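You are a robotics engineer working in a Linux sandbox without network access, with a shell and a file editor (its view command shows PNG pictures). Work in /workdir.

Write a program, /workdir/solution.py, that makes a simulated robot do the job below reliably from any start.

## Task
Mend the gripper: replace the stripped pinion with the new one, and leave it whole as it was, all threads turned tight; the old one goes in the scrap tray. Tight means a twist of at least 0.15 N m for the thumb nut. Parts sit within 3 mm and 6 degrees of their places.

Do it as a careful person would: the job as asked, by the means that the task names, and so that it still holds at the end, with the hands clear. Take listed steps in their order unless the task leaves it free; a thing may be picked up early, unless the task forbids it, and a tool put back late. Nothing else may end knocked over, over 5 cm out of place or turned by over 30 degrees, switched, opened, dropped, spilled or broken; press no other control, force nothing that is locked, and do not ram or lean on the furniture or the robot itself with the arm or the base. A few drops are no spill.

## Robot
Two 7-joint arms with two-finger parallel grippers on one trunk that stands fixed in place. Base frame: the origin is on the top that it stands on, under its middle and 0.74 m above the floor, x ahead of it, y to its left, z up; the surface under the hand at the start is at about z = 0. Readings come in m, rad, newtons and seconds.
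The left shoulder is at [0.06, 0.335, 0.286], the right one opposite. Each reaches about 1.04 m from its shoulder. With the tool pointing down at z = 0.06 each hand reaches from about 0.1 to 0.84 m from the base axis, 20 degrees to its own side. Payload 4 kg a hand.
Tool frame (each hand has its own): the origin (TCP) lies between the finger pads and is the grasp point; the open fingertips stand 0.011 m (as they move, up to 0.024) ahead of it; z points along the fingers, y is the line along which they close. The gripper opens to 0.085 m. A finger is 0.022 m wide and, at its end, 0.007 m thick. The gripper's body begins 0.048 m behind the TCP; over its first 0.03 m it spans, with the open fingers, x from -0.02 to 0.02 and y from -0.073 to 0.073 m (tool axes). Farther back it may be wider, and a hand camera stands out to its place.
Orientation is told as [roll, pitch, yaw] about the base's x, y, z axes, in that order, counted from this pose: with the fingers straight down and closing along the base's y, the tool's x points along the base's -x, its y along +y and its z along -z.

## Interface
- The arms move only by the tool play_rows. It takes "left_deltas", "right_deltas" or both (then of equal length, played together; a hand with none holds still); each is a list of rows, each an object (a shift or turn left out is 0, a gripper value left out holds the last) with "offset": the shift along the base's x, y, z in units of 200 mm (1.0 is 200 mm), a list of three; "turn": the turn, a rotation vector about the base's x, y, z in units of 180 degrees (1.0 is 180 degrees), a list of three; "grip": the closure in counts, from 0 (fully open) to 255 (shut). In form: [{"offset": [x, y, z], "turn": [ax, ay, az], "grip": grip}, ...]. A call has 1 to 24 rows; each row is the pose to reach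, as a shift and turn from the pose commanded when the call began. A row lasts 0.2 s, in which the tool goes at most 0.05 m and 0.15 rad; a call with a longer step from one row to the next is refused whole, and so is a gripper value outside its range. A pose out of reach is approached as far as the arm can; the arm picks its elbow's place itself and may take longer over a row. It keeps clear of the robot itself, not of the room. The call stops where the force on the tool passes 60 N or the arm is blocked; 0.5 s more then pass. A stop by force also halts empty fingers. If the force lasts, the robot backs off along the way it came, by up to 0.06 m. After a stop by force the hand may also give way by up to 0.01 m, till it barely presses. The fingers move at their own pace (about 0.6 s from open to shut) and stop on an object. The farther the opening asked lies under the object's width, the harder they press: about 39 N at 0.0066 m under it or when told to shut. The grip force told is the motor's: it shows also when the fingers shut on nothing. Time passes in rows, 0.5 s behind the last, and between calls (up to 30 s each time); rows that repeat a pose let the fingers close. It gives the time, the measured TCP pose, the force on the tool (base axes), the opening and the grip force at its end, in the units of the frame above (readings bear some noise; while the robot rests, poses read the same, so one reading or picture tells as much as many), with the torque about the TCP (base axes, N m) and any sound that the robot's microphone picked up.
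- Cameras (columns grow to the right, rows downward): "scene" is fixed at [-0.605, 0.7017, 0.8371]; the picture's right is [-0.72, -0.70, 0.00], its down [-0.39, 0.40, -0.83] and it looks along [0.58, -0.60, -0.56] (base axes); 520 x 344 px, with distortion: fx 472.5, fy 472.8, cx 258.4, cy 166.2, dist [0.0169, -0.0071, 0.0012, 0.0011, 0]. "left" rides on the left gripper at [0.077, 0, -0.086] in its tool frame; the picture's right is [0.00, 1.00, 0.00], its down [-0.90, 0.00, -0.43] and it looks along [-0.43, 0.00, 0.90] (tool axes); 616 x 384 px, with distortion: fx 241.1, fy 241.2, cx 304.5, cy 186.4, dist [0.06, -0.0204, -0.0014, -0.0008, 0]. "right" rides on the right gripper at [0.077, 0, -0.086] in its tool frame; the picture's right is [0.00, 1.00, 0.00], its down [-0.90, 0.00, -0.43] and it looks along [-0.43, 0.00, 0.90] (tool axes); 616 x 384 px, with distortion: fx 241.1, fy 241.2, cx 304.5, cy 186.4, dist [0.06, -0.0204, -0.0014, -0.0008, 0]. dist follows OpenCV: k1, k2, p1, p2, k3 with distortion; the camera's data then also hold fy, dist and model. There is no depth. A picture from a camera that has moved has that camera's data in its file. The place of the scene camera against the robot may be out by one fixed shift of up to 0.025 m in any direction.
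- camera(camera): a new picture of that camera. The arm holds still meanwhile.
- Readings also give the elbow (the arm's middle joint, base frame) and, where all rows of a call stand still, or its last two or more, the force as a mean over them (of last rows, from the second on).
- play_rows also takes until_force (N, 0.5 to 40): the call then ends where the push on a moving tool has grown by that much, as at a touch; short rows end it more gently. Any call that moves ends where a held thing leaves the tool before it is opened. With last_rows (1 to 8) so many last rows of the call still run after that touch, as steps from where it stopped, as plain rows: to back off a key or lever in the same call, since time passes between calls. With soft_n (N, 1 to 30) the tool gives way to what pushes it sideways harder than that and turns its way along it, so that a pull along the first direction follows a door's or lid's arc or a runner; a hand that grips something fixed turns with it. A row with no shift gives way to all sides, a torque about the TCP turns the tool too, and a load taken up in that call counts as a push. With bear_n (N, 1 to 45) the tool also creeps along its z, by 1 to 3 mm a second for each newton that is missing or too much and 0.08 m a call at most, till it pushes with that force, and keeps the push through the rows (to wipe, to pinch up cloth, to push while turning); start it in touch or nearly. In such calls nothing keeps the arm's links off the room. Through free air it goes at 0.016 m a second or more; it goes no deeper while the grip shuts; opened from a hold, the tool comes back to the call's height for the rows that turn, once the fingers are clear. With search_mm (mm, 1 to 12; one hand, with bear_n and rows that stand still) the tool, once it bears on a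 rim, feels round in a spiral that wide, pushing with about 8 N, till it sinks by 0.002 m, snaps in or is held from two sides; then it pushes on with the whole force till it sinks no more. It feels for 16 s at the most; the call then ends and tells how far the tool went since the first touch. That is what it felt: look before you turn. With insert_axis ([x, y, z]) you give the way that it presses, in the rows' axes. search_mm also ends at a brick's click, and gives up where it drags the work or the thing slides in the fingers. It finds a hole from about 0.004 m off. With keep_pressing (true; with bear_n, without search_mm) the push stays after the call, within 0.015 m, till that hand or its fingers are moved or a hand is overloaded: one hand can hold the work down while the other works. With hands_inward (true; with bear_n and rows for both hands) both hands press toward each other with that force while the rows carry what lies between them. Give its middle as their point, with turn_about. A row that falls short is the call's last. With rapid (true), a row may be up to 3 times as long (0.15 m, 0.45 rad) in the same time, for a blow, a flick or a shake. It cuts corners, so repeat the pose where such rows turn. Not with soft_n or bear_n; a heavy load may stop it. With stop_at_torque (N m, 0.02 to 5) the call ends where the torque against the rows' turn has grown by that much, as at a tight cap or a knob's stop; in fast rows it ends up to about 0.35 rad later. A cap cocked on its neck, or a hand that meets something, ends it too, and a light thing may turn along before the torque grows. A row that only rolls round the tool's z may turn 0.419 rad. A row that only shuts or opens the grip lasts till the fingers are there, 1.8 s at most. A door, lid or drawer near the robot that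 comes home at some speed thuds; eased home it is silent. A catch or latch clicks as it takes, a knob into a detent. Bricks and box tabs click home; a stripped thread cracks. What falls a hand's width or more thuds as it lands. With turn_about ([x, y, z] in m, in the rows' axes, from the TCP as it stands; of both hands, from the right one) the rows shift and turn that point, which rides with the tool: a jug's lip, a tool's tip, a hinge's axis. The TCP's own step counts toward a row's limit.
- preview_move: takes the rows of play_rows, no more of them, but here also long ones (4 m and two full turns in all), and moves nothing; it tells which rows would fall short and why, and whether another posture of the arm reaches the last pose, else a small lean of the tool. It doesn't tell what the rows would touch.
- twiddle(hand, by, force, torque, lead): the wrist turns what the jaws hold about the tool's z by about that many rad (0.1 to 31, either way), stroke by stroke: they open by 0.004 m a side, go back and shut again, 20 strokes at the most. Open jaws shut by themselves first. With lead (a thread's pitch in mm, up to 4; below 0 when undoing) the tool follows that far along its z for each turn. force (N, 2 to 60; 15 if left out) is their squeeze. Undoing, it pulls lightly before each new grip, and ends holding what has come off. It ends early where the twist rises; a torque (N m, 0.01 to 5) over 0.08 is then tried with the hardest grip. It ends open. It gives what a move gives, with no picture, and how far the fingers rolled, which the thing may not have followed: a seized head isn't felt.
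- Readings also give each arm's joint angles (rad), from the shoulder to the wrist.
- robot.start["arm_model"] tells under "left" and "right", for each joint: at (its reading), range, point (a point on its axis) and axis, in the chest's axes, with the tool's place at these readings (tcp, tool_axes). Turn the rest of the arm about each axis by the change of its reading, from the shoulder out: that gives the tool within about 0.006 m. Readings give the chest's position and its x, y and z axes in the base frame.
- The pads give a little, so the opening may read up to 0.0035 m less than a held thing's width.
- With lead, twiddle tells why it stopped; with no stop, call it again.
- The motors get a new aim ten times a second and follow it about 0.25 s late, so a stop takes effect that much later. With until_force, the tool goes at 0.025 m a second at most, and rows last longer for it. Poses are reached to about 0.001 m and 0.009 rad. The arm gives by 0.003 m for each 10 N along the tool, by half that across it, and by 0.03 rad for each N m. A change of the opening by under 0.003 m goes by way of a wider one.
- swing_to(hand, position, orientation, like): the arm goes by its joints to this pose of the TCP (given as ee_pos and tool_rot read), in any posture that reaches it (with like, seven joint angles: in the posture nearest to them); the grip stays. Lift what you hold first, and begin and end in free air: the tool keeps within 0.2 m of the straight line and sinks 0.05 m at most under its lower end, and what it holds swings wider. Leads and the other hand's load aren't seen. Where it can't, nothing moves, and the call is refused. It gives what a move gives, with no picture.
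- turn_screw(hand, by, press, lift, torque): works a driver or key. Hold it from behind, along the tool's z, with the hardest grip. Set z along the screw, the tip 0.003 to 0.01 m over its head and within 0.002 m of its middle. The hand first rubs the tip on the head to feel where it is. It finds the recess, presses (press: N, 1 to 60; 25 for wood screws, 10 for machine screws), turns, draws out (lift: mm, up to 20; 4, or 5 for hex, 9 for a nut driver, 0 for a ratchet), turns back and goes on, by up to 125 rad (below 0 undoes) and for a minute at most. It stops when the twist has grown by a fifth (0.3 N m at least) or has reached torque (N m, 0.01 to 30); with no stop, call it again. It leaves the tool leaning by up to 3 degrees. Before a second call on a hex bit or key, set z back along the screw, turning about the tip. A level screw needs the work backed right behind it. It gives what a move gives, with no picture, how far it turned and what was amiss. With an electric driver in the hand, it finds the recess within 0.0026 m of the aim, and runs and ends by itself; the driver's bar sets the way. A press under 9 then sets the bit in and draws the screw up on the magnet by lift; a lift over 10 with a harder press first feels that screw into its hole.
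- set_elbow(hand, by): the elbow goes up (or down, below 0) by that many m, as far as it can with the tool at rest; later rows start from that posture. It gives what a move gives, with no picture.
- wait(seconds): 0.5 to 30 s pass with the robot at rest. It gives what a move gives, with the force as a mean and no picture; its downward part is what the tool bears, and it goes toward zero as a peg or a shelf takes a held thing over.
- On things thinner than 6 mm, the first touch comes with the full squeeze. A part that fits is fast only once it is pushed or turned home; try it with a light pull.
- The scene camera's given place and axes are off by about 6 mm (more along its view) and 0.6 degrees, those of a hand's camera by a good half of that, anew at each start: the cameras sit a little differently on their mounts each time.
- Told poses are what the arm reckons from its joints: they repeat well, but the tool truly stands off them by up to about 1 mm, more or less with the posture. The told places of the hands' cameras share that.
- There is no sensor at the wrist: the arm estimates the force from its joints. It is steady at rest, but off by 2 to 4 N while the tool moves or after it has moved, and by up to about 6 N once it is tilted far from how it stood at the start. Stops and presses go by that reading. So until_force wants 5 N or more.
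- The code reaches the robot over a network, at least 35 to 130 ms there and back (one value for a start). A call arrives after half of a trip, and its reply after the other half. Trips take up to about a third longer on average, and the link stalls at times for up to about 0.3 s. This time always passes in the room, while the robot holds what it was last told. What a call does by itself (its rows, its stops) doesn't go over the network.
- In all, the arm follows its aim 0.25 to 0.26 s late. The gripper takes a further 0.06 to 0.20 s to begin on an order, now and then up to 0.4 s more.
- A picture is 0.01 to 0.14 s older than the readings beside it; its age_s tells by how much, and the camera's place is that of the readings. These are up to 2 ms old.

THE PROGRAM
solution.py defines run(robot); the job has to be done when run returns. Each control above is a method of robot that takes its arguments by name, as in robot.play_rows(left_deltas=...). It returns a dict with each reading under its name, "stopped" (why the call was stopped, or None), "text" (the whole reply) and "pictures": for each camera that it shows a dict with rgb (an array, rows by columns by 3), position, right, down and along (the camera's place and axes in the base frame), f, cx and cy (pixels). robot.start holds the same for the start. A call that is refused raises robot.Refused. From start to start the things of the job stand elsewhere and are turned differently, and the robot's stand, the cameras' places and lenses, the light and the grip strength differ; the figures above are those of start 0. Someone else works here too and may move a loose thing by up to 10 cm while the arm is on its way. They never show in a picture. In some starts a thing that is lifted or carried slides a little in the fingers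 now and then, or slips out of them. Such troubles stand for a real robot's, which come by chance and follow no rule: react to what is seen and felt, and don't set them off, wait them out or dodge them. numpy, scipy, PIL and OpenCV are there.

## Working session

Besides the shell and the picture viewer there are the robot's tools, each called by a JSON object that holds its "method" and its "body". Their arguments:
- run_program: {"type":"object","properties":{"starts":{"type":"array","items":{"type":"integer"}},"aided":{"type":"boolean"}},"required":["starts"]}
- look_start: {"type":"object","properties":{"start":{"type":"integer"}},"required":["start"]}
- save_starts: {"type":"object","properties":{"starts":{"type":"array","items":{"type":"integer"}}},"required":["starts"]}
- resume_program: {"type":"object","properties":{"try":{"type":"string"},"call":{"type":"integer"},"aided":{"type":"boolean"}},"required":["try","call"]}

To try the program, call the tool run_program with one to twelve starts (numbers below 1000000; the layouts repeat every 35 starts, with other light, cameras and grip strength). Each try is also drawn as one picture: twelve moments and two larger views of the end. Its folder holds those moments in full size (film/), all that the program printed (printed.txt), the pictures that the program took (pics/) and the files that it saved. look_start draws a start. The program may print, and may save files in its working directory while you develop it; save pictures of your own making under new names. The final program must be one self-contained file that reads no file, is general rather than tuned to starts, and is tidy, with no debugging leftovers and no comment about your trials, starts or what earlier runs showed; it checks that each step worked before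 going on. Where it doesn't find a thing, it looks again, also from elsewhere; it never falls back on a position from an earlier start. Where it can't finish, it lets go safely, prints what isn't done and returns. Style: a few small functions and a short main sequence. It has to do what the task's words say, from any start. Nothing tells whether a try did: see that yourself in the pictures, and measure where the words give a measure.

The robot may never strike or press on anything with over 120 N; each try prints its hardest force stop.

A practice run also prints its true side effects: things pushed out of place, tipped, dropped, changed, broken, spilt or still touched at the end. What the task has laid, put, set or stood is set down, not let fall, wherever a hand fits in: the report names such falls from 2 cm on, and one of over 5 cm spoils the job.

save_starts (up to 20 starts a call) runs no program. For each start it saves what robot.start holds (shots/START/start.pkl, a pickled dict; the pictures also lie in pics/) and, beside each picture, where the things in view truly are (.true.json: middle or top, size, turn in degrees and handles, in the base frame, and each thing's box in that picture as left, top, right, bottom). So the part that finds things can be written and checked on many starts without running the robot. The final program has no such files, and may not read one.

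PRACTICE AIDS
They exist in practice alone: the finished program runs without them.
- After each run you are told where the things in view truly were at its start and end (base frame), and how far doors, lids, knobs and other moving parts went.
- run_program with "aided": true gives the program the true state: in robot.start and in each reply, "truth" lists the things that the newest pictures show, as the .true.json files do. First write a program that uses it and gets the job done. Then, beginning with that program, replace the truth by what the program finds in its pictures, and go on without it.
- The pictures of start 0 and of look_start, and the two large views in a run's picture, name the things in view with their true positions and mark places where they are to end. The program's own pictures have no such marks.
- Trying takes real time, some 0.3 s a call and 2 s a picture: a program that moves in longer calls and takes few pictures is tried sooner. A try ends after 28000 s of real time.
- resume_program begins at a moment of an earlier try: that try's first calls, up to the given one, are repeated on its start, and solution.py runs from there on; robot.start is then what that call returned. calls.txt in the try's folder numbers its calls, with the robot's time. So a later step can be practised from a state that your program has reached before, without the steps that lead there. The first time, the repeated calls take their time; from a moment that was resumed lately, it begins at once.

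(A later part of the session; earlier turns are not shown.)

{"method": "run_program", "body": {"starts": [0,18,28,32], "aided": true}}

```text
start 0: the program ran to its end; ended at 1013 s after 636 calls; force stops 0; side effects: none; picture: runs/035_start0/film.png
truly, at the start (base frame, m): gripper body middle [0.207, -0.061, 0.025], turned -78.0 degrees; short rack finger middle [0.151, -0.093, 0.025], turned -78.0 degrees; long rack finger middle [0.162, -0.05, 0.025], turned -78.0 degrees; new pinion middle [0.154, -0.287, 0.012], turned 72.0 degrees; window cover middle [0.2, -0.062, 0.036], turned -78.0 degrees; thumb nut middle [0.195, -0.036, 0.047], turned -78.0 degrees; thumb nut middle [0.206, -0.089, 0.047], turned -78.0 degrees; stripped pinion middle [0.2, -0.062, 0.032], turned -78.0 degrees; scrap tray top [0.02, 0.184, 0.004], turned -87.0 degrees; leaflet middle [0.46, -0.137, 0.133], turned -84.0 degrees; calculator middle [0.483, 0.45, 0.01], turned -98.0 degrees
truly, at the end (base frame, m): gripper body middle [0.208, -0.059, 0.025], turned -77.0 degrees; short rack finger middle [0.153, -0.091, 0.025], turned -77.0 degrees; long rack finger middle [0.163, -0.049, 0.025], turned -77.0 degrees; new pinion middle [0.154, -0.287, 0.012], turned 72.0 degrees; window cover middle [0.273, -0.032, 0.023], turned 127.0 degrees; thumb nut middle [0.252, 0.073, 0.012], turned 162.0 degrees; thumb nut middle [0.236, -0.181, 0.007], turned 162.0 degrees; stripped pinion middle [0.201, -0.06, 0.032], turned -76.0 degrees; scrap tray top [0.02, 0.184, 0.004], turned -87.0 degrees; leaflet middle [0.46, -0.137, 0.133], turned -84.0 degrees; scrap tray middle [0.02, 0.184, 0.015], turned -87.0 degrees
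Setback: the first thumb nut does not come to stand upright
first thumb nut 0 False
cover 0 True
cover 1 True
  File "solution.py", line 1334, in recover
    pose = self.rescue(thing, least_turned(thing, pose, was))
  File "solution.py", line 1359, in rescue
    hand, tool, hold = rescue_plan(self.room, thing, pose)
                       ~~~~~~~~~~~^^^^^^^^^^^^^^^^^^^^^^^^
  File "solution.py", line 1122, in rescue_plan
    hand, hold = min(((hand, hold) for hand in SIDES for hold in holds if (pose @ hold.tool).R[2, 2] < -0.4), key=cost)
                 ~~~^^^^^^^^^^^^^^^^^^^^^^^^^^^^^^^^^^^^^^^^^^^^^^^^^^^^^^^^^^^^^^^^^^^^^^^^^^^^^^^^^^^^^^^^^^^^^^^^^^^
ValueError: min() iterable argument is empty

t 1013.3 cpu 55

start 18: the program ran to its end; ended at 1149 s after 767 calls; force stops 0; side effects: none; picture: runs/035_start18/film.png
truly, at the start (base frame, m): gripper body middle [0.178, -0.168, 0.025], turned -65.0 degrees; short rack finger middle [0.131, -0.211, 0.025], turned -65.0 degrees; long rack finger middle [0.132, -0.168, 0.025], turned -65.0 degrees; new pinion middle [0.208, -0.394, 0.012], turned -127.0 degrees; window cover middle [0.172, -0.171, 0.036], turned -65.0 degrees; thumb nut middle [0.161, -0.146, 0.047], turned -65.0 degrees; thumb nut middle [0.183, -0.195, 0.047], turned -65.0 degrees; stripped pinion middle [0.172, -0.171, 0.032], turned -65.0 degrees; scrap tray top [0.151, 0.077, 0.004], turned -82.0 degrees; leaflet middle [0.47, -0.184, 0.133], turned -84.0 degrees; scrap tray middle [0.151, 0.077, 0.015], turned -82.0 degrees; hex key set middle [0.504, -0.74, 0.014], turned 115.0 degrees
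truly, at the end (base frame, m): gripper body middle [0.188, -0.164, 0.025], turned -69.0 degrees; short rack finger middle [0.138, -0.203, 0.025], turned -70.0 degrees; long rack finger middle [0.142, -0.161, 0.025], turned -69.0 degrees; new pinion middle [0.153, -0.174, 0.043], turned 116.0 degrees; window cover middle [0.3, -0.213, 0.005], turned 140.0 degrees; thumb nut middle [0.088, -0.212, 0.012], turned 39.0 degrees; thumb nut middle [0.252, -0.276, 0.007], turned 179.0 degrees; stripped pinion middle [0.267, 0.0, 0.012], turned -21.0 degrees; scrap tray top [0.151, 0.077, 0.004], turned -82.0 degrees; leaflet middle [0.47, -0.184, 0.133], turned -84.0 degrees; scrap tray middle [0.151, 0.077, 0.015], turned -82.0 degrees
first thumb nut 0 True
first thumb nut 1 True
Setback: the left arm was stopped: left hand out of reach, approached as far as the arm can
first thumb nut 2 False
Setback: the left arm was stopped: left hand out of reach, approached as far as the arm can
cover 0 True
cover 1 True
cover 2 True
cover 3 True
Setback: swing_to was refused: it found no way there; nothing moved
old pinion 0 False
Setback: swing_to was refused: it found no way there; nothing moved
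new pinion 0 False
t 1148.4 cpu 74

start 28: the program ran to its end; ended at 959 s after 531 calls; force stops 0; side effects: none; picture: runs/035_start28/film.png
truly, at the start (base frame, m): gripper body middle [0.16, 0.021, 0.025], turned 119.0 degrees; short rack finger middle [0.204, 0.068, 0.025], turned 119.0 degrees; long rack finger middle [0.206, 0.024, 0.025], turned 119.0 degrees; new pinion middle [0.191, 0.253, 0.012], turned -174.0 degrees; window cover middle [0.166, 0.024, 0.036], turned 119.0 degrees; thumb nut middle [0.179, 0.001, 0.047], turned 119.0 degrees; thumb nut middle [0.153, 0.048, 0.047], turned 119.0 degrees; stripped pinion middle [0.166, 0.024, 0.032], turned 119.0 degrees; scrap tray top [0.036, -0.162, 0.004], turned 100.0 degrees
truly, at the end (base frame, m): gripper body middle [0.16, 0.019, 0.025], turned 123.0 degrees; short rack finger middle [0.2, 0.068, 0.025], turned 122.0 degrees; long rack finger middle [0.205, 0.025, 0.025], turned 123.0 degrees; new pinion middle [0.191, 0.253, 0.012], turned -174.0 degrees; window cover middle [0.158, 0.01, 0.047], turned 123.0 degrees; thumb nut middle [0.238, -0.084, 0.007], turned -76.0 degrees; thumb nut middle [0.204, 0.157, 0.007], turned -28.0 degrees; stripped pinion middle [0.165, 0.023, 0.032], turned 123.0 degrees; scrap tray top [0.036, -0.162, 0.004], turned 100.0 degrees; scrap tray middle [0.036, -0.162, 0.015], turned 100.0 degrees; leaflet middle [-0.168, 0.094, 0.133], turned 93.0 degrees
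Setback: the first thumb nut does not come to stand upright
first thumb nut 0 False
Setback: the left arm was stopped: left hand out of reach, approached as far as the arm can
cover 0 False
Setback: the left arm was stopped: left hand out of reach, approached as far as the arm can
t 958.6 cpu 42

start 32: the program ran to its end; ended at 693 s after 409 calls; force stops 0; side effects: none; picture: runs/035_start32/film.png
truly, at the start (base frame, m): gripper body middle [0.344, 0.335, 0.025], turned -119.0 degrees; short rack finger middle [0.282, 0.347, 0.025], turned -119.0 degrees; long rack finger middle [0.317, 0.372, 0.025], turned -119.0 degrees; new pinion middle [0.267, 0.208, 0.012], turned 157.0 degrees; window cover middle [0.339, 0.338, 0.036], turned -119.0 degrees; thumb nut middle [0.352, 0.362, 0.047], turned -119.0 degrees; thumb nut middle [0.326, 0.315, 0.047], turned -119.0 degrees; stripped pinion middle [0.339, 0.338, 0.032], turned -119.0 degrees; scrap tray top [0.451, 0.549, 0.004], turned -129.0 degrees; leaflet middle [0.565, 0.184, 0.133], turned -141.0 degrees; scrap tray middle [0.451, 0.549, 0.015], turned -129.0 degrees
truly, at the end (base frame, m): gripper body middle [0.35, 0.335, 0.025], turned -106.0 degrees; short rack finger middle [0.287, 0.333, 0.025], turned -106.0 degrees; long rack finger middle [0.315, 0.365, 0.025], turned -106.0 degrees; new pinion middle [0.267, 0.208, 0.012], turned 157.0 degrees; window cover middle [0.314, 0.335, 0.042], turned -105.0 degrees; thumb nut middle [0.35, 0.481, 0.007], turned -179.0 degrees; thumb nut middle [0.459, 0.381, 0.007], turned 63.0 degrees; stripped pinion middle [0.344, 0.337, 0.032], turned -106.0 degrees; scrap tray top [0.451, 0.549, 0.004], turned -129.0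 degrees; leaflet middle [0.571, 0.183, 0.133], turned -141.0 degrees; scrap tray middle [0.451, 0.549, 0.015], turned -129.0 degrees; hex key set middle [0.186, -0.314, 0.014], turned 70.0 degrees
Setback: the left arm was stopped: left hand out of reach, approached as far as the arm can
first thumb nut 0 False
cover 0 True
Setback: the left arm was stopped: left hand out of reach, approached as far as the arm can
cover 1 False
t 693.3 cpu 31
```

```bash
cd /workdir && ls && wc -l src/*.py && cat src/a_base.py src/b_shapes.py src/c_vision.py
```

```text
__pycache__
b.py
ba.py
build.sh
d.py
data.py
e1.py
e10.py
e11.py
e12.py
e13.py
e2.py
e3.py
e4.py
e5.py
e6.py
e7.py
e8.py
e9.py
kin.py
lg.sh
lib0.py
mk.sh
mont.py
pics
pre.py
r.py
runs
shots
sol_backup.py
solution.py
src
src_v1
src_v2
src_v3
src_v4
start0
sv.py
t.py
tab.py
v.py
vis0.py
w.py
x1.py
x2.py
x3.py
x4.py
x5.py
   85 src/a_base.py
   96 src/b_shapes.py
  259 src/c_vision.py
  116 src/d_room.py
  153 src/e_kin.py
  246 src/f_arm.py
  170 src/g_plan.py
  249 src/h_bench.py
  268 src/i_job.py
   89 src/z_debug.py
 1731 total
"""Replace the stripped pinion of a small rack-and-pinion gripper with the new one.

Lengths are in metres and angles in radians, in the robot's base frame unless said otherwise.
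"""
import copy
from collections import namedtuple
from contextlib import suppress
from itertools import chain, islice

import cv2
import numpy as np
from scipy.spatial.transform import Rotation

X, Y, Z = np.eye(3)
TOOL_DOWN = np.diag([-1.0, 1.0, -1.0])


class Setback(Exception):
    """A step did not work out."""


class Unreachable(Setback):
    """An arm found no way to a pose."""


class Pose(namedtuple("Pose", "p R")):
    """A place p and the matrix R whose columns are the axes."""

    def __matmul__(self, other):
        return Pose(self.at(other.p), self.R @ other.R)

    def at(self, local):
        return self.p + np.asarray(local) @ self.R.T

    def inverse(self):
        return Pose(-self.p @ self.R, self.R.T)

    def shifted(self, by):
        return Pose(self.p + by, self.R)

    def turned(self, by):
        return Pose(self.p, spin(by) @ self.R)

    def nudged(self, step):
        return self.shifted(step[:3]).turned(step[3:])

    def grounded(self):
        return upright(self.p * (1, 1, 0), self.yaw)

    def towards(self, other, share):
        return self.nudged(share * self.step_to(other))

    def step_to(self, other):
        return np.r_[other.p - self.p, Rotation.from_matrix(other.R @ self.R.T).as_rotvec()]

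    @property
    def yaw(self):
        return np.arctan2(self.R[1, 0] - self.R[0, 1], self.R[0, 0] + self.R[1, 1])


def spin(vector):
    return Rotation.from_rotvec(vector).as_matrix()


def upright(p, yaw=0.0):
    return Pose(np.array(p, float), spin(yaw * Z))


def length(vectors):
    return np.linalg.norm(vectors, axis=-1)


def unit(vectors):
    return vectors / (length(vectors)[..., None] + 1e-12)


def wrapped(angle, period=2 * np.pi):
    return (angle + period / 2) % period - period / 2


def fingertip(opening):
    """How far the fingertips stand ahead of the TCP."""
    return np.sqrt(0.0571 ** 2 - (opening / 2 - 0.0049) ** 2) - 0.0333


# ------------------------------------------------------------------ outlines of the things

# Points along an outline: on the upper and the lower rim of its wall, with the wall's normal.
Outline = namedtuple("Outline", "upper lower normal")


def joined(*outlines):
    return Outline(*map(np.concatenate, zip(*outlines)))


def wall(corners, low, high, gap=2.5):
    """The outline along corners (mm), which run anticlockwise round the material."""
    pieces = []
    for a, b in zip(corners, corners[1:]):
        a, b = np.r_[a, 0.0], np.r_[b, 0.0]
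        count = max(1, round(length(b - a) / gap))
        points = a + (np.arange(count)[:, None] + 0.5) / count * (b - a)
        normals = np.tile(unit(np.cross(b - a, Z)), (count, 1))
        pieces.append(Outline((points + high * Z) / 1000, (points + low * Z) / 1000, normals))
    return joined(*pieces)


def box(x, y, low, high, gap=2.5):
    return wall([(-x, -y), (x, -y), (x, y), (-x, y), (-x, -y)], low, high, gap)


def ring(radius, low, high, count=36):
    """The outline of a cylinder (mm); that of a hole if the radius is negative."""
    angles = np.arange(count) * 2 * np.pi / count
    normals = np.c_[np.cos(angles), np.sin(angles), np.zeros(count)]
    return Outline((radius * normals + high * Z) / 1000, (radius * normals + low * Z) / 1000, normals)


def teeth():
    flanks = []
    for k in range(12):
        corners = np.array([(13.5, -2.0), (17.3, -0.7), (17.3, 0.7), (13.5, 2.0)])
        flanks.append(wall(list(corners @ spin(k * np.pi / 6 * Z)[:2, :2].T), 10, 10, gap=2))
    return joined(*flanks)


def pads(opening):
    """The edges of the finger pads that the hand's camera sees against the background."""
    tip, near, far, pieces = fingertip(opening) + 0.0006, 0.0087, -0.0107, []
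    for side in (-1, 1):
        inner, outer = side * opening / 2, side * (opening / 2 + 0.0082)
        for a, b, normal, count in (
                ((near, inner + side * 0.0025, tip), (near, outer - side * 0.001, tip), Z, 14),
                ((near - 0.004, inner, tip), (far + 0.004, inner, tip), -side * Y, 14),
                ((far, inner, tip - 0.004), (far, inner, tip - 0.033), -side * Y, 24),
                ((near, outer, tip - 0.001), (near, outer, tip - 0.006), side * Y, 8)):
            points = np.linspace(a, b, count)
            pieces.append(Outline(points, points, np.tile(normal, (count, 1))))
    return joined(*pieces)


# The gripper's frame lies on the table under the axle; its racks slide along x and point to -y.
BODY = joined(wall([(-70.2, 25), (-70.2, -50.15), (-58, -50.15)], 0, 20),
              wall([(58, -50.15), (70.2, -50.15), (70.2, 25)], 0, 20),
              wall([(70.2, 26), (70.2, 34.25), (28, 34.25)], 0, 31.3),
              wall([(-28, 34.25), (-70.2, 34.25), (-70.2, 26)], 0, 31.3))
LONG_RACK = wall([(-55, 25), (-55, -48), (-27, -48), (-27, -97), (-17, -97), (-17, -38), (-44.5, -38),
                  (-44.5, 18)], 20, 30, gap=4)
SHORT_RACK = wall([(44.5, -26), (44.5, -38), (17, -38), (17, -97), (27, -97), (27, -48), (55, -48),
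                   (55, -18)], 20, 30, gap=4)
TRAY_FLOOR = 0.004

# A part is gripped across `width`, with the fingertips `tips` over its underside and opened to
# `opening` beforehand; it fits in a box of half-lengths size[0], size[1] and of height size[2].
Grip = namedtuple("Grip", "width tips opening size")
# A thing shows as a patch of `colour` of radius `patch` about its point `heart`, lies within
# `radius`, looks the same after a turn by `period`, and has a rough and a fine set of outlines.
# A part also has a grip, a seat in the gripper, and convex pieces that make up its solid.
Thing = namedtuple("Thing", "name colour heart patch radius period rough fine grip seat solid", defaults=[None] * 3)
GRIPPER = Thing("gripper", "red", (0, -0.035, 0.03), 0.06, 0.1, 2 * np.pi,
                [("red", joined(LONG_RACK, SHORT_RACK)), ("pale", BODY)], [("neutral", BODY)])
TRAY = Thing("scrap tray", "yellow", (0, 0, 0.015), 0.045, 0.085, np.pi,
             [("yellow", box(64, 49, 0, 30, gap=6))], [("yellow", box(64, 49, 0, 30, gap=6))])
COVER = Thing("cover", "teal", (0, 0, 0.009), 0.022, 0.05, np.pi,
              [("teal", box(43, 23, 0, 9))], [("teal", box(43, 23, 0, 9, gap=1.5))],
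              Grip(0.0456, 0.0022, 0.062, (0.043, 0.023, 0.009)), (0, 0, 0.031), [box(43, 23, 0, 9, gap=6)])
NUTS = [Thing(name, "dark", (0, 0, 0.008), 0.011, 0.017, 0.0, [("dark", ring(12, 0, 14))],
              [("dim", ring(11.7, 14, 14)), ("lit", ring(-2.4, 14, 14, 24))],
              Grip(0.0238, 0.006, 0.042, (0.012, 0.012, 0.014)), (x, 0, 0.04),
              [ring(11.5, 4, 14, 16), ring(6, 0, 4, 8)])
        for name, x in (("first thumb nut", -0.027), ("second thumb nut", 0.027))]
OLD_PINION, NEW_PINION = (
    Thing(name, colour, (0, 0, 0.012), 0.014, 0.022, period, [(colour, ring(15, 2, 14))],
          [("pale", rim), ("lit", ring(-2.9, 24, 24))],
          Grip(0.0181, 0.012, 0.04, (0.0175, 0.0175, 0.024)), (0, 0, 0.02),
          [ring(15.5, 0, 10, 16), ring(8.7, 10, 24, 12)])
    for name, colour, period, rim in (("old pinion", "tan", 0.0, ring(8.9, 24, 24)),
                                      ("new pinion", "pale", np.pi / 6, teeth())))
PARTS = {part.name: part for part in (COVER, *NUTS, OLD_PINION, NEW_PINION)}


# ------------------------------------------------------------------ pictures

# Colours once a picture is balanced on the table's blue, and the mixes of red, green and blue
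# in which each kind of thing stands out from what lies round it.
COLOURS = {"table": (0.42, 0.655, 0.945), "pale": (1.0, 1.0, 1.0), "red": (0.95, 0.3, 0.23),
           "teal": (0.45, 0.66, 0.8), "yellow": (1.1, 0.88, 0.16), "tan": (0.75, 0.6, 0.33)}
MIXES = {"pale": (1.8, 0, -0.8), "red": (1.3, -1.3, 0), "teal": (0, 9.0, -6.24), "yellow": (0, 1, -1),
         "tan": (1.2, 0, -1.2), "dark": (-0.6, -0.6, -0.6)}
LOG_MIXES = {"dim": (0, 0, -0.6), "lit": (0.6, 0, 0), "neutral": (0.8, 0, -0.6)}
# The strength from which a patch of colour is worth a thought, and from which it is plainly a part.
FAINT, PLAIN = 0.08, {"pale": 0.78, "dark": 0.55, "teal": 0.55, "tan": 0.6}


class View:
    """A picture with its camera, whose pose may be in `doubt` by so many metres."""

    def __init__(self, picture, doubt=0.0):
        axes = np.column_stack([picture[k] for k in ("right", "down", "along")])
        self.told = Pose(np.array(picture["position"], float), Rotation.from_matrix(axes).as_matrix())
        self.camera, self.doubt = self.told, doubt
        self.focal = np.array([picture["f"], picture["fy"]])
        self.centre = np.array([picture["cx"], picture["cy"]])
        self.dist = picture["dist"]
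        rgb = np.asarray(picture["rgb"], np.float32)
        blue = rgb[(rgb[..., 2] > 1.5 * rgb[..., 0] + 10) & (rgb[..., 2] > 1.2 * rgb[..., 1])]
        table = np.median(blue, axis=0) if len(blue) > 1500 else np.array([77, 119, 168])
        self.rgb = (rgb * COLOURS["table"] / table).astype(np.float32)
        self.open = np.ones(rgb.shape[:2], np.float32)
        self.labels = self._labels()

    def _labels(self):
        rgb = cv2.GaussianBlur(self.rgb, (0, 0), 0.8)
        total = rgb.sum(2, keepdims=True) + 1e-3
        apart = [length(rgb / total - np.array(c) / sum(c)) for c in COLOURS.values()]
        return np.where(total[..., 0] < 0.7, len(COLOURS), np.argmin(apart, axis=0))

    def mask(self, colour):
        return (self.labels == [*COLOURS, "dark"].index(colour)).astype(np.float32)

    def mix(self, colour):
        if colour in LOG_MIXES:
            return np.log(self.rgb + 0.04) @ np.float32(LOG_MIXES[colour])
        return self.rgb @ np.float32(MIXES[colour])

    def pixels(self, points):
        local = (points - self.camera.p) @ self.camera.R
        flat = np.clip(local[..., :2] / np.maximum(local[..., 2:], 1e-3), -1.6, 1.6)
        x, y = flat[..., 0], flat[..., 1]
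        k1, k2, p1, p2, k3 = self.dist
        r = x * x + y * y
        scale = 1 + r * (k1 + r * (k2 + r * k3))
        bent = np.stack([x * scale + 2 * p1 * x * y + p2 * (r + 2 * x * x),
                         y * scale + 2 * p2 * x * y + p1 * (r + 2 * y * y)], -1)
        return self.centre + self.focal * bent

    def read(self, image, points):
        """The image's values where a two-dimensional array of points shows."""
        return cv2.remap(image, self.pixels(points).astype(np.float32), None, cv2.INTER_LINEAR)

    def hide(self, points):
        """Leave out the part of the picture that a convex body with these corners covers."""
        cv2.fillConvexPoly(self.open, cv2.convexHull(np.int32(self.pixels(points).round())), 0)

    def pixel_size(self, point):
        return length(point - self.camera.p) / self.focal[0]


def silhouette(view, outline, pose):
    """Of each wall the rim that bounds the thing in this view."""
    facing = np.sum((pose.inverse().at(view.camera.p) - outline.upper) * outline.normal, axis=1) > 0
    return np.where(facing[:, None], outline.lower, outline.upper)


def edge_steps(view, image, outline, pose, reach):
    """A function that gives, for steps away from the pose, how the image drops across each edge."""
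    points, normals = silhouette(view, outline, pose) @ pose.R.T, outline.normal @ pose.R.T
    shown = view.read(view.open, (pose.p + points)[None])[0] > 0.99
    points, normals = points[shown], normals[shown] * reach
    image = cv2.GaussianBlur(image, (0, 0), max(0.7, 0.5 * reach / view.pixel_size(pose.p)))

    def drops(steps):
        if len(points) == 0:
            return np.zeros((len(steps), 0))
        turns, places = spin(steps[:, 3:]).transpose(0, 2, 1), pose.p + steps[:, None, :3]
        inner, outer = (view.read(image, places + (points + side * normals) @ turns) for side in (-1, 1))
        return inner - outer
    return drops


def climb(score, spread, first=160, count=160, rounds=9):
    """The step of highest score, by drawing ever closer samples round the best ones."""
    random = np.random.default_rng(0)
    tries = random.uniform(-1, 1, (first, len(spread))) * spread
    mean = tries[np.argmax(score(tries))]
    scatter = np.diag(spread) * (20 / first) ** (1 / np.count_nonzero(spread))
    for _ in range(rounds):
        tries = mean + random.standard_normal((count, len(scatter))) @ scatter
        best = tries[np.argsort(-score(tries))[:count // 8]]
        mean, scatter = best.mean(0), (best - mean) / np.sqrt(len(best))
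    return mean


def fit(view, outlines, pose, spread, reaches=(2.5, 1.4, 0.8)):
    """Pull coloured outlines onto the picture's edges.

    `spread` bounds the shifts and turns to try, and `reaches` are in pixels. Gives the pose and
    the share of the outlines that found an edge.
    """
    spread, first = np.array(spread, float), 2500
    lever = np.mean(length(joined(*[outline for _, outline in outlines]).upper[:, :2]))
    for reach in np.array(reaches) * view.pixel_size(pose.p):
        edges = [edge_steps(view, view.mix(colour), outline, pose, reach) for colour, outline in outlines]

        def drops(steps):
            return np.hstack([edge(steps) for edge in edges])
        step = climb(lambda steps: drops(steps).sum(1), spread, first)
        pose = pose.nudged(step)
        spread, first = np.minimum(spread, reach / np.repeat([1, lever], 3)), 160
    found = drops(step[None])[0] > 0.12
    return pose, found.sum() / max(len(found), 0.3 * sum(len(o.upper) for _, o in outlines))


def on_table(shift, turn):
    """The spread of poses of a thing that stands on the table."""
    return (shift, shift, 0, 0, 0, turn)


CELL = 0.004
GROUND = np.dstack([*np.meshgrid(np.arange(-0.5, 0.9, CELL), np.arange(-0.9, 0.9, CELL)), np.zeros((450, 350))])


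def from_above(view, colour, height=0.0):
    """Where a level plane shows the colour, cell by cell."""
    return view.read(view.mask(colour) * view.open, GROUND + height * Z)


def average(image, inner, outer):
    """The mean of a map over a ring round each cell."""
    span = np.arange(-int(outer / CELL), int(outer / CELL) + 1) * CELL
    away = np.hypot(*np.meshgrid(span, span))
    kernel = ((away >= inner) & (away <= outer)).astype(np.float32)
    return cv2.filter2D(image, -1, kernel / kernel.sum())


def patches(view, thing, allowed, least, most=3):
    """The places that look most like the thing, with their strength."""
    colour, table = (from_above(view, c, thing.heart[2]) for c in (thing.colour, "table"))
    rim = thing.radius + 0.003, thing.radius + 0.015
    heat = (average(colour, 0, thing.patch) - average(colour, *rim)) * (0.2 + average(table, *rim)) * allowed
    for _ in range(most):
        place, strength = GROUND.reshape(-1, 3)[heat.argmax()], heat.max()
        if strength < least:
            return
        yield place, strength
        heat[length(GROUND - place) < thing.radius] = 0


def sightings(views, thing, allowed, least=FAINT):
    """Poses at which the pictures show the thing, the most convincing first."""
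    found = []
    for view in views:
        for place, strength in patches(view, thing, allowed, least):
            turns = np.arange(0, thing.period, 0.8) if thing.period > 1 else [0.0]
            starts = [upright(place, yaw) @ upright((0, -thing.heart[1], 0)) for yaw in turns]
            spread = on_table(0.4 * thing.patch, 0.45 * (thing.period > 1))
            reach = max(1.5, 0.003 / view.pixel_size(place))
            pose, share = max((fit(view, thing.rough, start, spread, (reach,)) for start in starts),
                              key=lambda result: result[1])
            if share > 0.6:
                found.append((share * strength / (view.pixel_size(place) + view.doubt), pose))
    support = [sum(w for w, other in found if length(other.p - pose.p) < 0.035) + weight for weight, pose in found]
    return [found[k][1] for k in np.argsort(support)[::-1]]


def top_shows(view, thing, pose):
    """How much of the top of a part at this pose has the part's colour in the picture."""
    points = pose.at(ring(360 * thing.grip.width, 0, 1000 * thing.grip.size[2]).upper)[None]
    shown = view.read(view.open, points)
    return np.sum(shown * view.read(view.mask(thing.colour), points)) / max(shown.sum(), 9)


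def pin_down(view, thing, pose):
    """The exact pose of a thing that stands about there, or None if the picture does not show it."""
    turn = min(thing.period / 2, 0.1 if thing.period > 1 else 1)
    pose, share = fit(view, thing.fine, pose, on_table(0.005, turn))
    if share > 0.7 and (not thing.grip or top_shows(view, thing, pose) > 0.4):
        return pose
    return None


def least_turned(thing, pose, was):
    """Of the poses in which the thing looks the same, the one nearest to how it was."""
    turn = was.yaw - pose.yaw
    return Pose(pose.p, pose.R @ spin((turn - wrapped(turn, thing.period) if thing.period else turn) * Z))


def spot(view, thing, guess, allowed):
    """The thing's pose in a close picture, where it was thought to be or not far from there."""
    pose = pin_down(view, thing, guess)
    if pose is None:
        others = sightings([view], thing, allowed * (length(GROUND - guess.p) < 0.2))
        pose = next(filter(None, (pin_down(view, thing, other) for other in others)), None)
    return pose and least_turned(thing, pose, guess)


def triangulate(views, thing, allowed):
    """The point about which the pictures show most of a part's colour, and least farther out."""
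    heights = np.arange(0.006, 0.06, 0.004)
    shown = [np.mean([from_above(view, thing.colour, height) for view in views], axis=0) for height in heights]
    heat = [average(image, 0, thing.patch) - average(image, thing.radius, thing.radius + 0.012) for image in shown]
    level, *cell = np.unravel_index(np.argmax(np.array(heat) * allowed), np.shape(heat))
    return GROUND[tuple(cell)] + heights[level] * Z


def overlap(view, thing, place):
    """A function that gives the area common to a part's silhouette and its colour round a place, and their mean area."""
    half = int(1.4 * thing.radius / view.pixel_size(place))
    window, size = np.c_[np.eye(2), half - view.pixels(place).round()], (2 * half, 2 * half)
    shown, patch = (cv2.warpAffine(view.open * image, window, size) for image in (1, view.mask(thing.colour)))

    def areas(middles, turns):
        drawn = np.zeros((len(middles), *size), np.uint8)
        for piece in thing.solid:
            points = (np.vstack(piece[:2]) - thing.grip.size[2] / 2 * Z) @ turns.transpose(0, 2, 1)
            for canvas, pixels in zip(drawn, view.pixels(middles[:, None] + points) + window[:, 2]):
                cv2.fillConvexPoly(canvas, cv2.convexHull(np.int32(16 * pixels)), 1, shift=4)
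        return np.tensordot(drawn, patch), (np.tensordot(drawn, shown) + patch.sum()) / 2
    return areas


def lying(views, thing, allowed):
    """How well the pictures show a part that may lie any way up, and its pose."""
    place = triangulate(views, thing, allowed)
    overlaps = [overlap(view, thing, place) for view in views]

    def settle(start, spread, count):
        def score(steps):
            common, mean = np.sum([o(start.p + steps[:, :3], spin(steps[:, 3:]) @ start.R) for o in overlaps], axis=0)
            return common / (mean + 30)
        step = climb(score, spread * np.repeat([0.008, 0.5], 3), count, count, 7)
        return score(step[None])[0], start.nudged(step)

    starts = [Pose(place, spin(yaw * Z) @ spin(tilt * Y)) for yaw in np.arange(7) * 0.9
              for tilt in ([0.0] if thing is COVER else [0.3, 1.1, 1.9])]
    rough = sorted((settle(start, 1, 64) for start in starts), key=cost_of)[-3:]
    match, middle = max((settle(start, 0.4, 160) for _, start in rough), key=cost_of)
    return match, middle.shifted(-thing.grip.size[2] / 2 * middle.R[:, 2])


def boss_up(views, nut, pose):
    """Whether a nut that lies flat is upside down: its bore then ends higher than its rim."""
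    offsets, slants = [], []
    for view in views:
        rim, _ = fit(view, nut.fine[:1], pose, on_table(0.004, 0))
        bore, _ = fit(view, nut.fine[1:], rim, on_table(0.003, 0))
        ray = rim.at(nut.heart) - view.camera.p
        offsets.extend(bore.p[:2] - rim.p[:2])
        slants.extend(-ray[:2] / ray[2])
    return np.dot(offsets, slants) / np.dot(slants, slants) > 0.002
```

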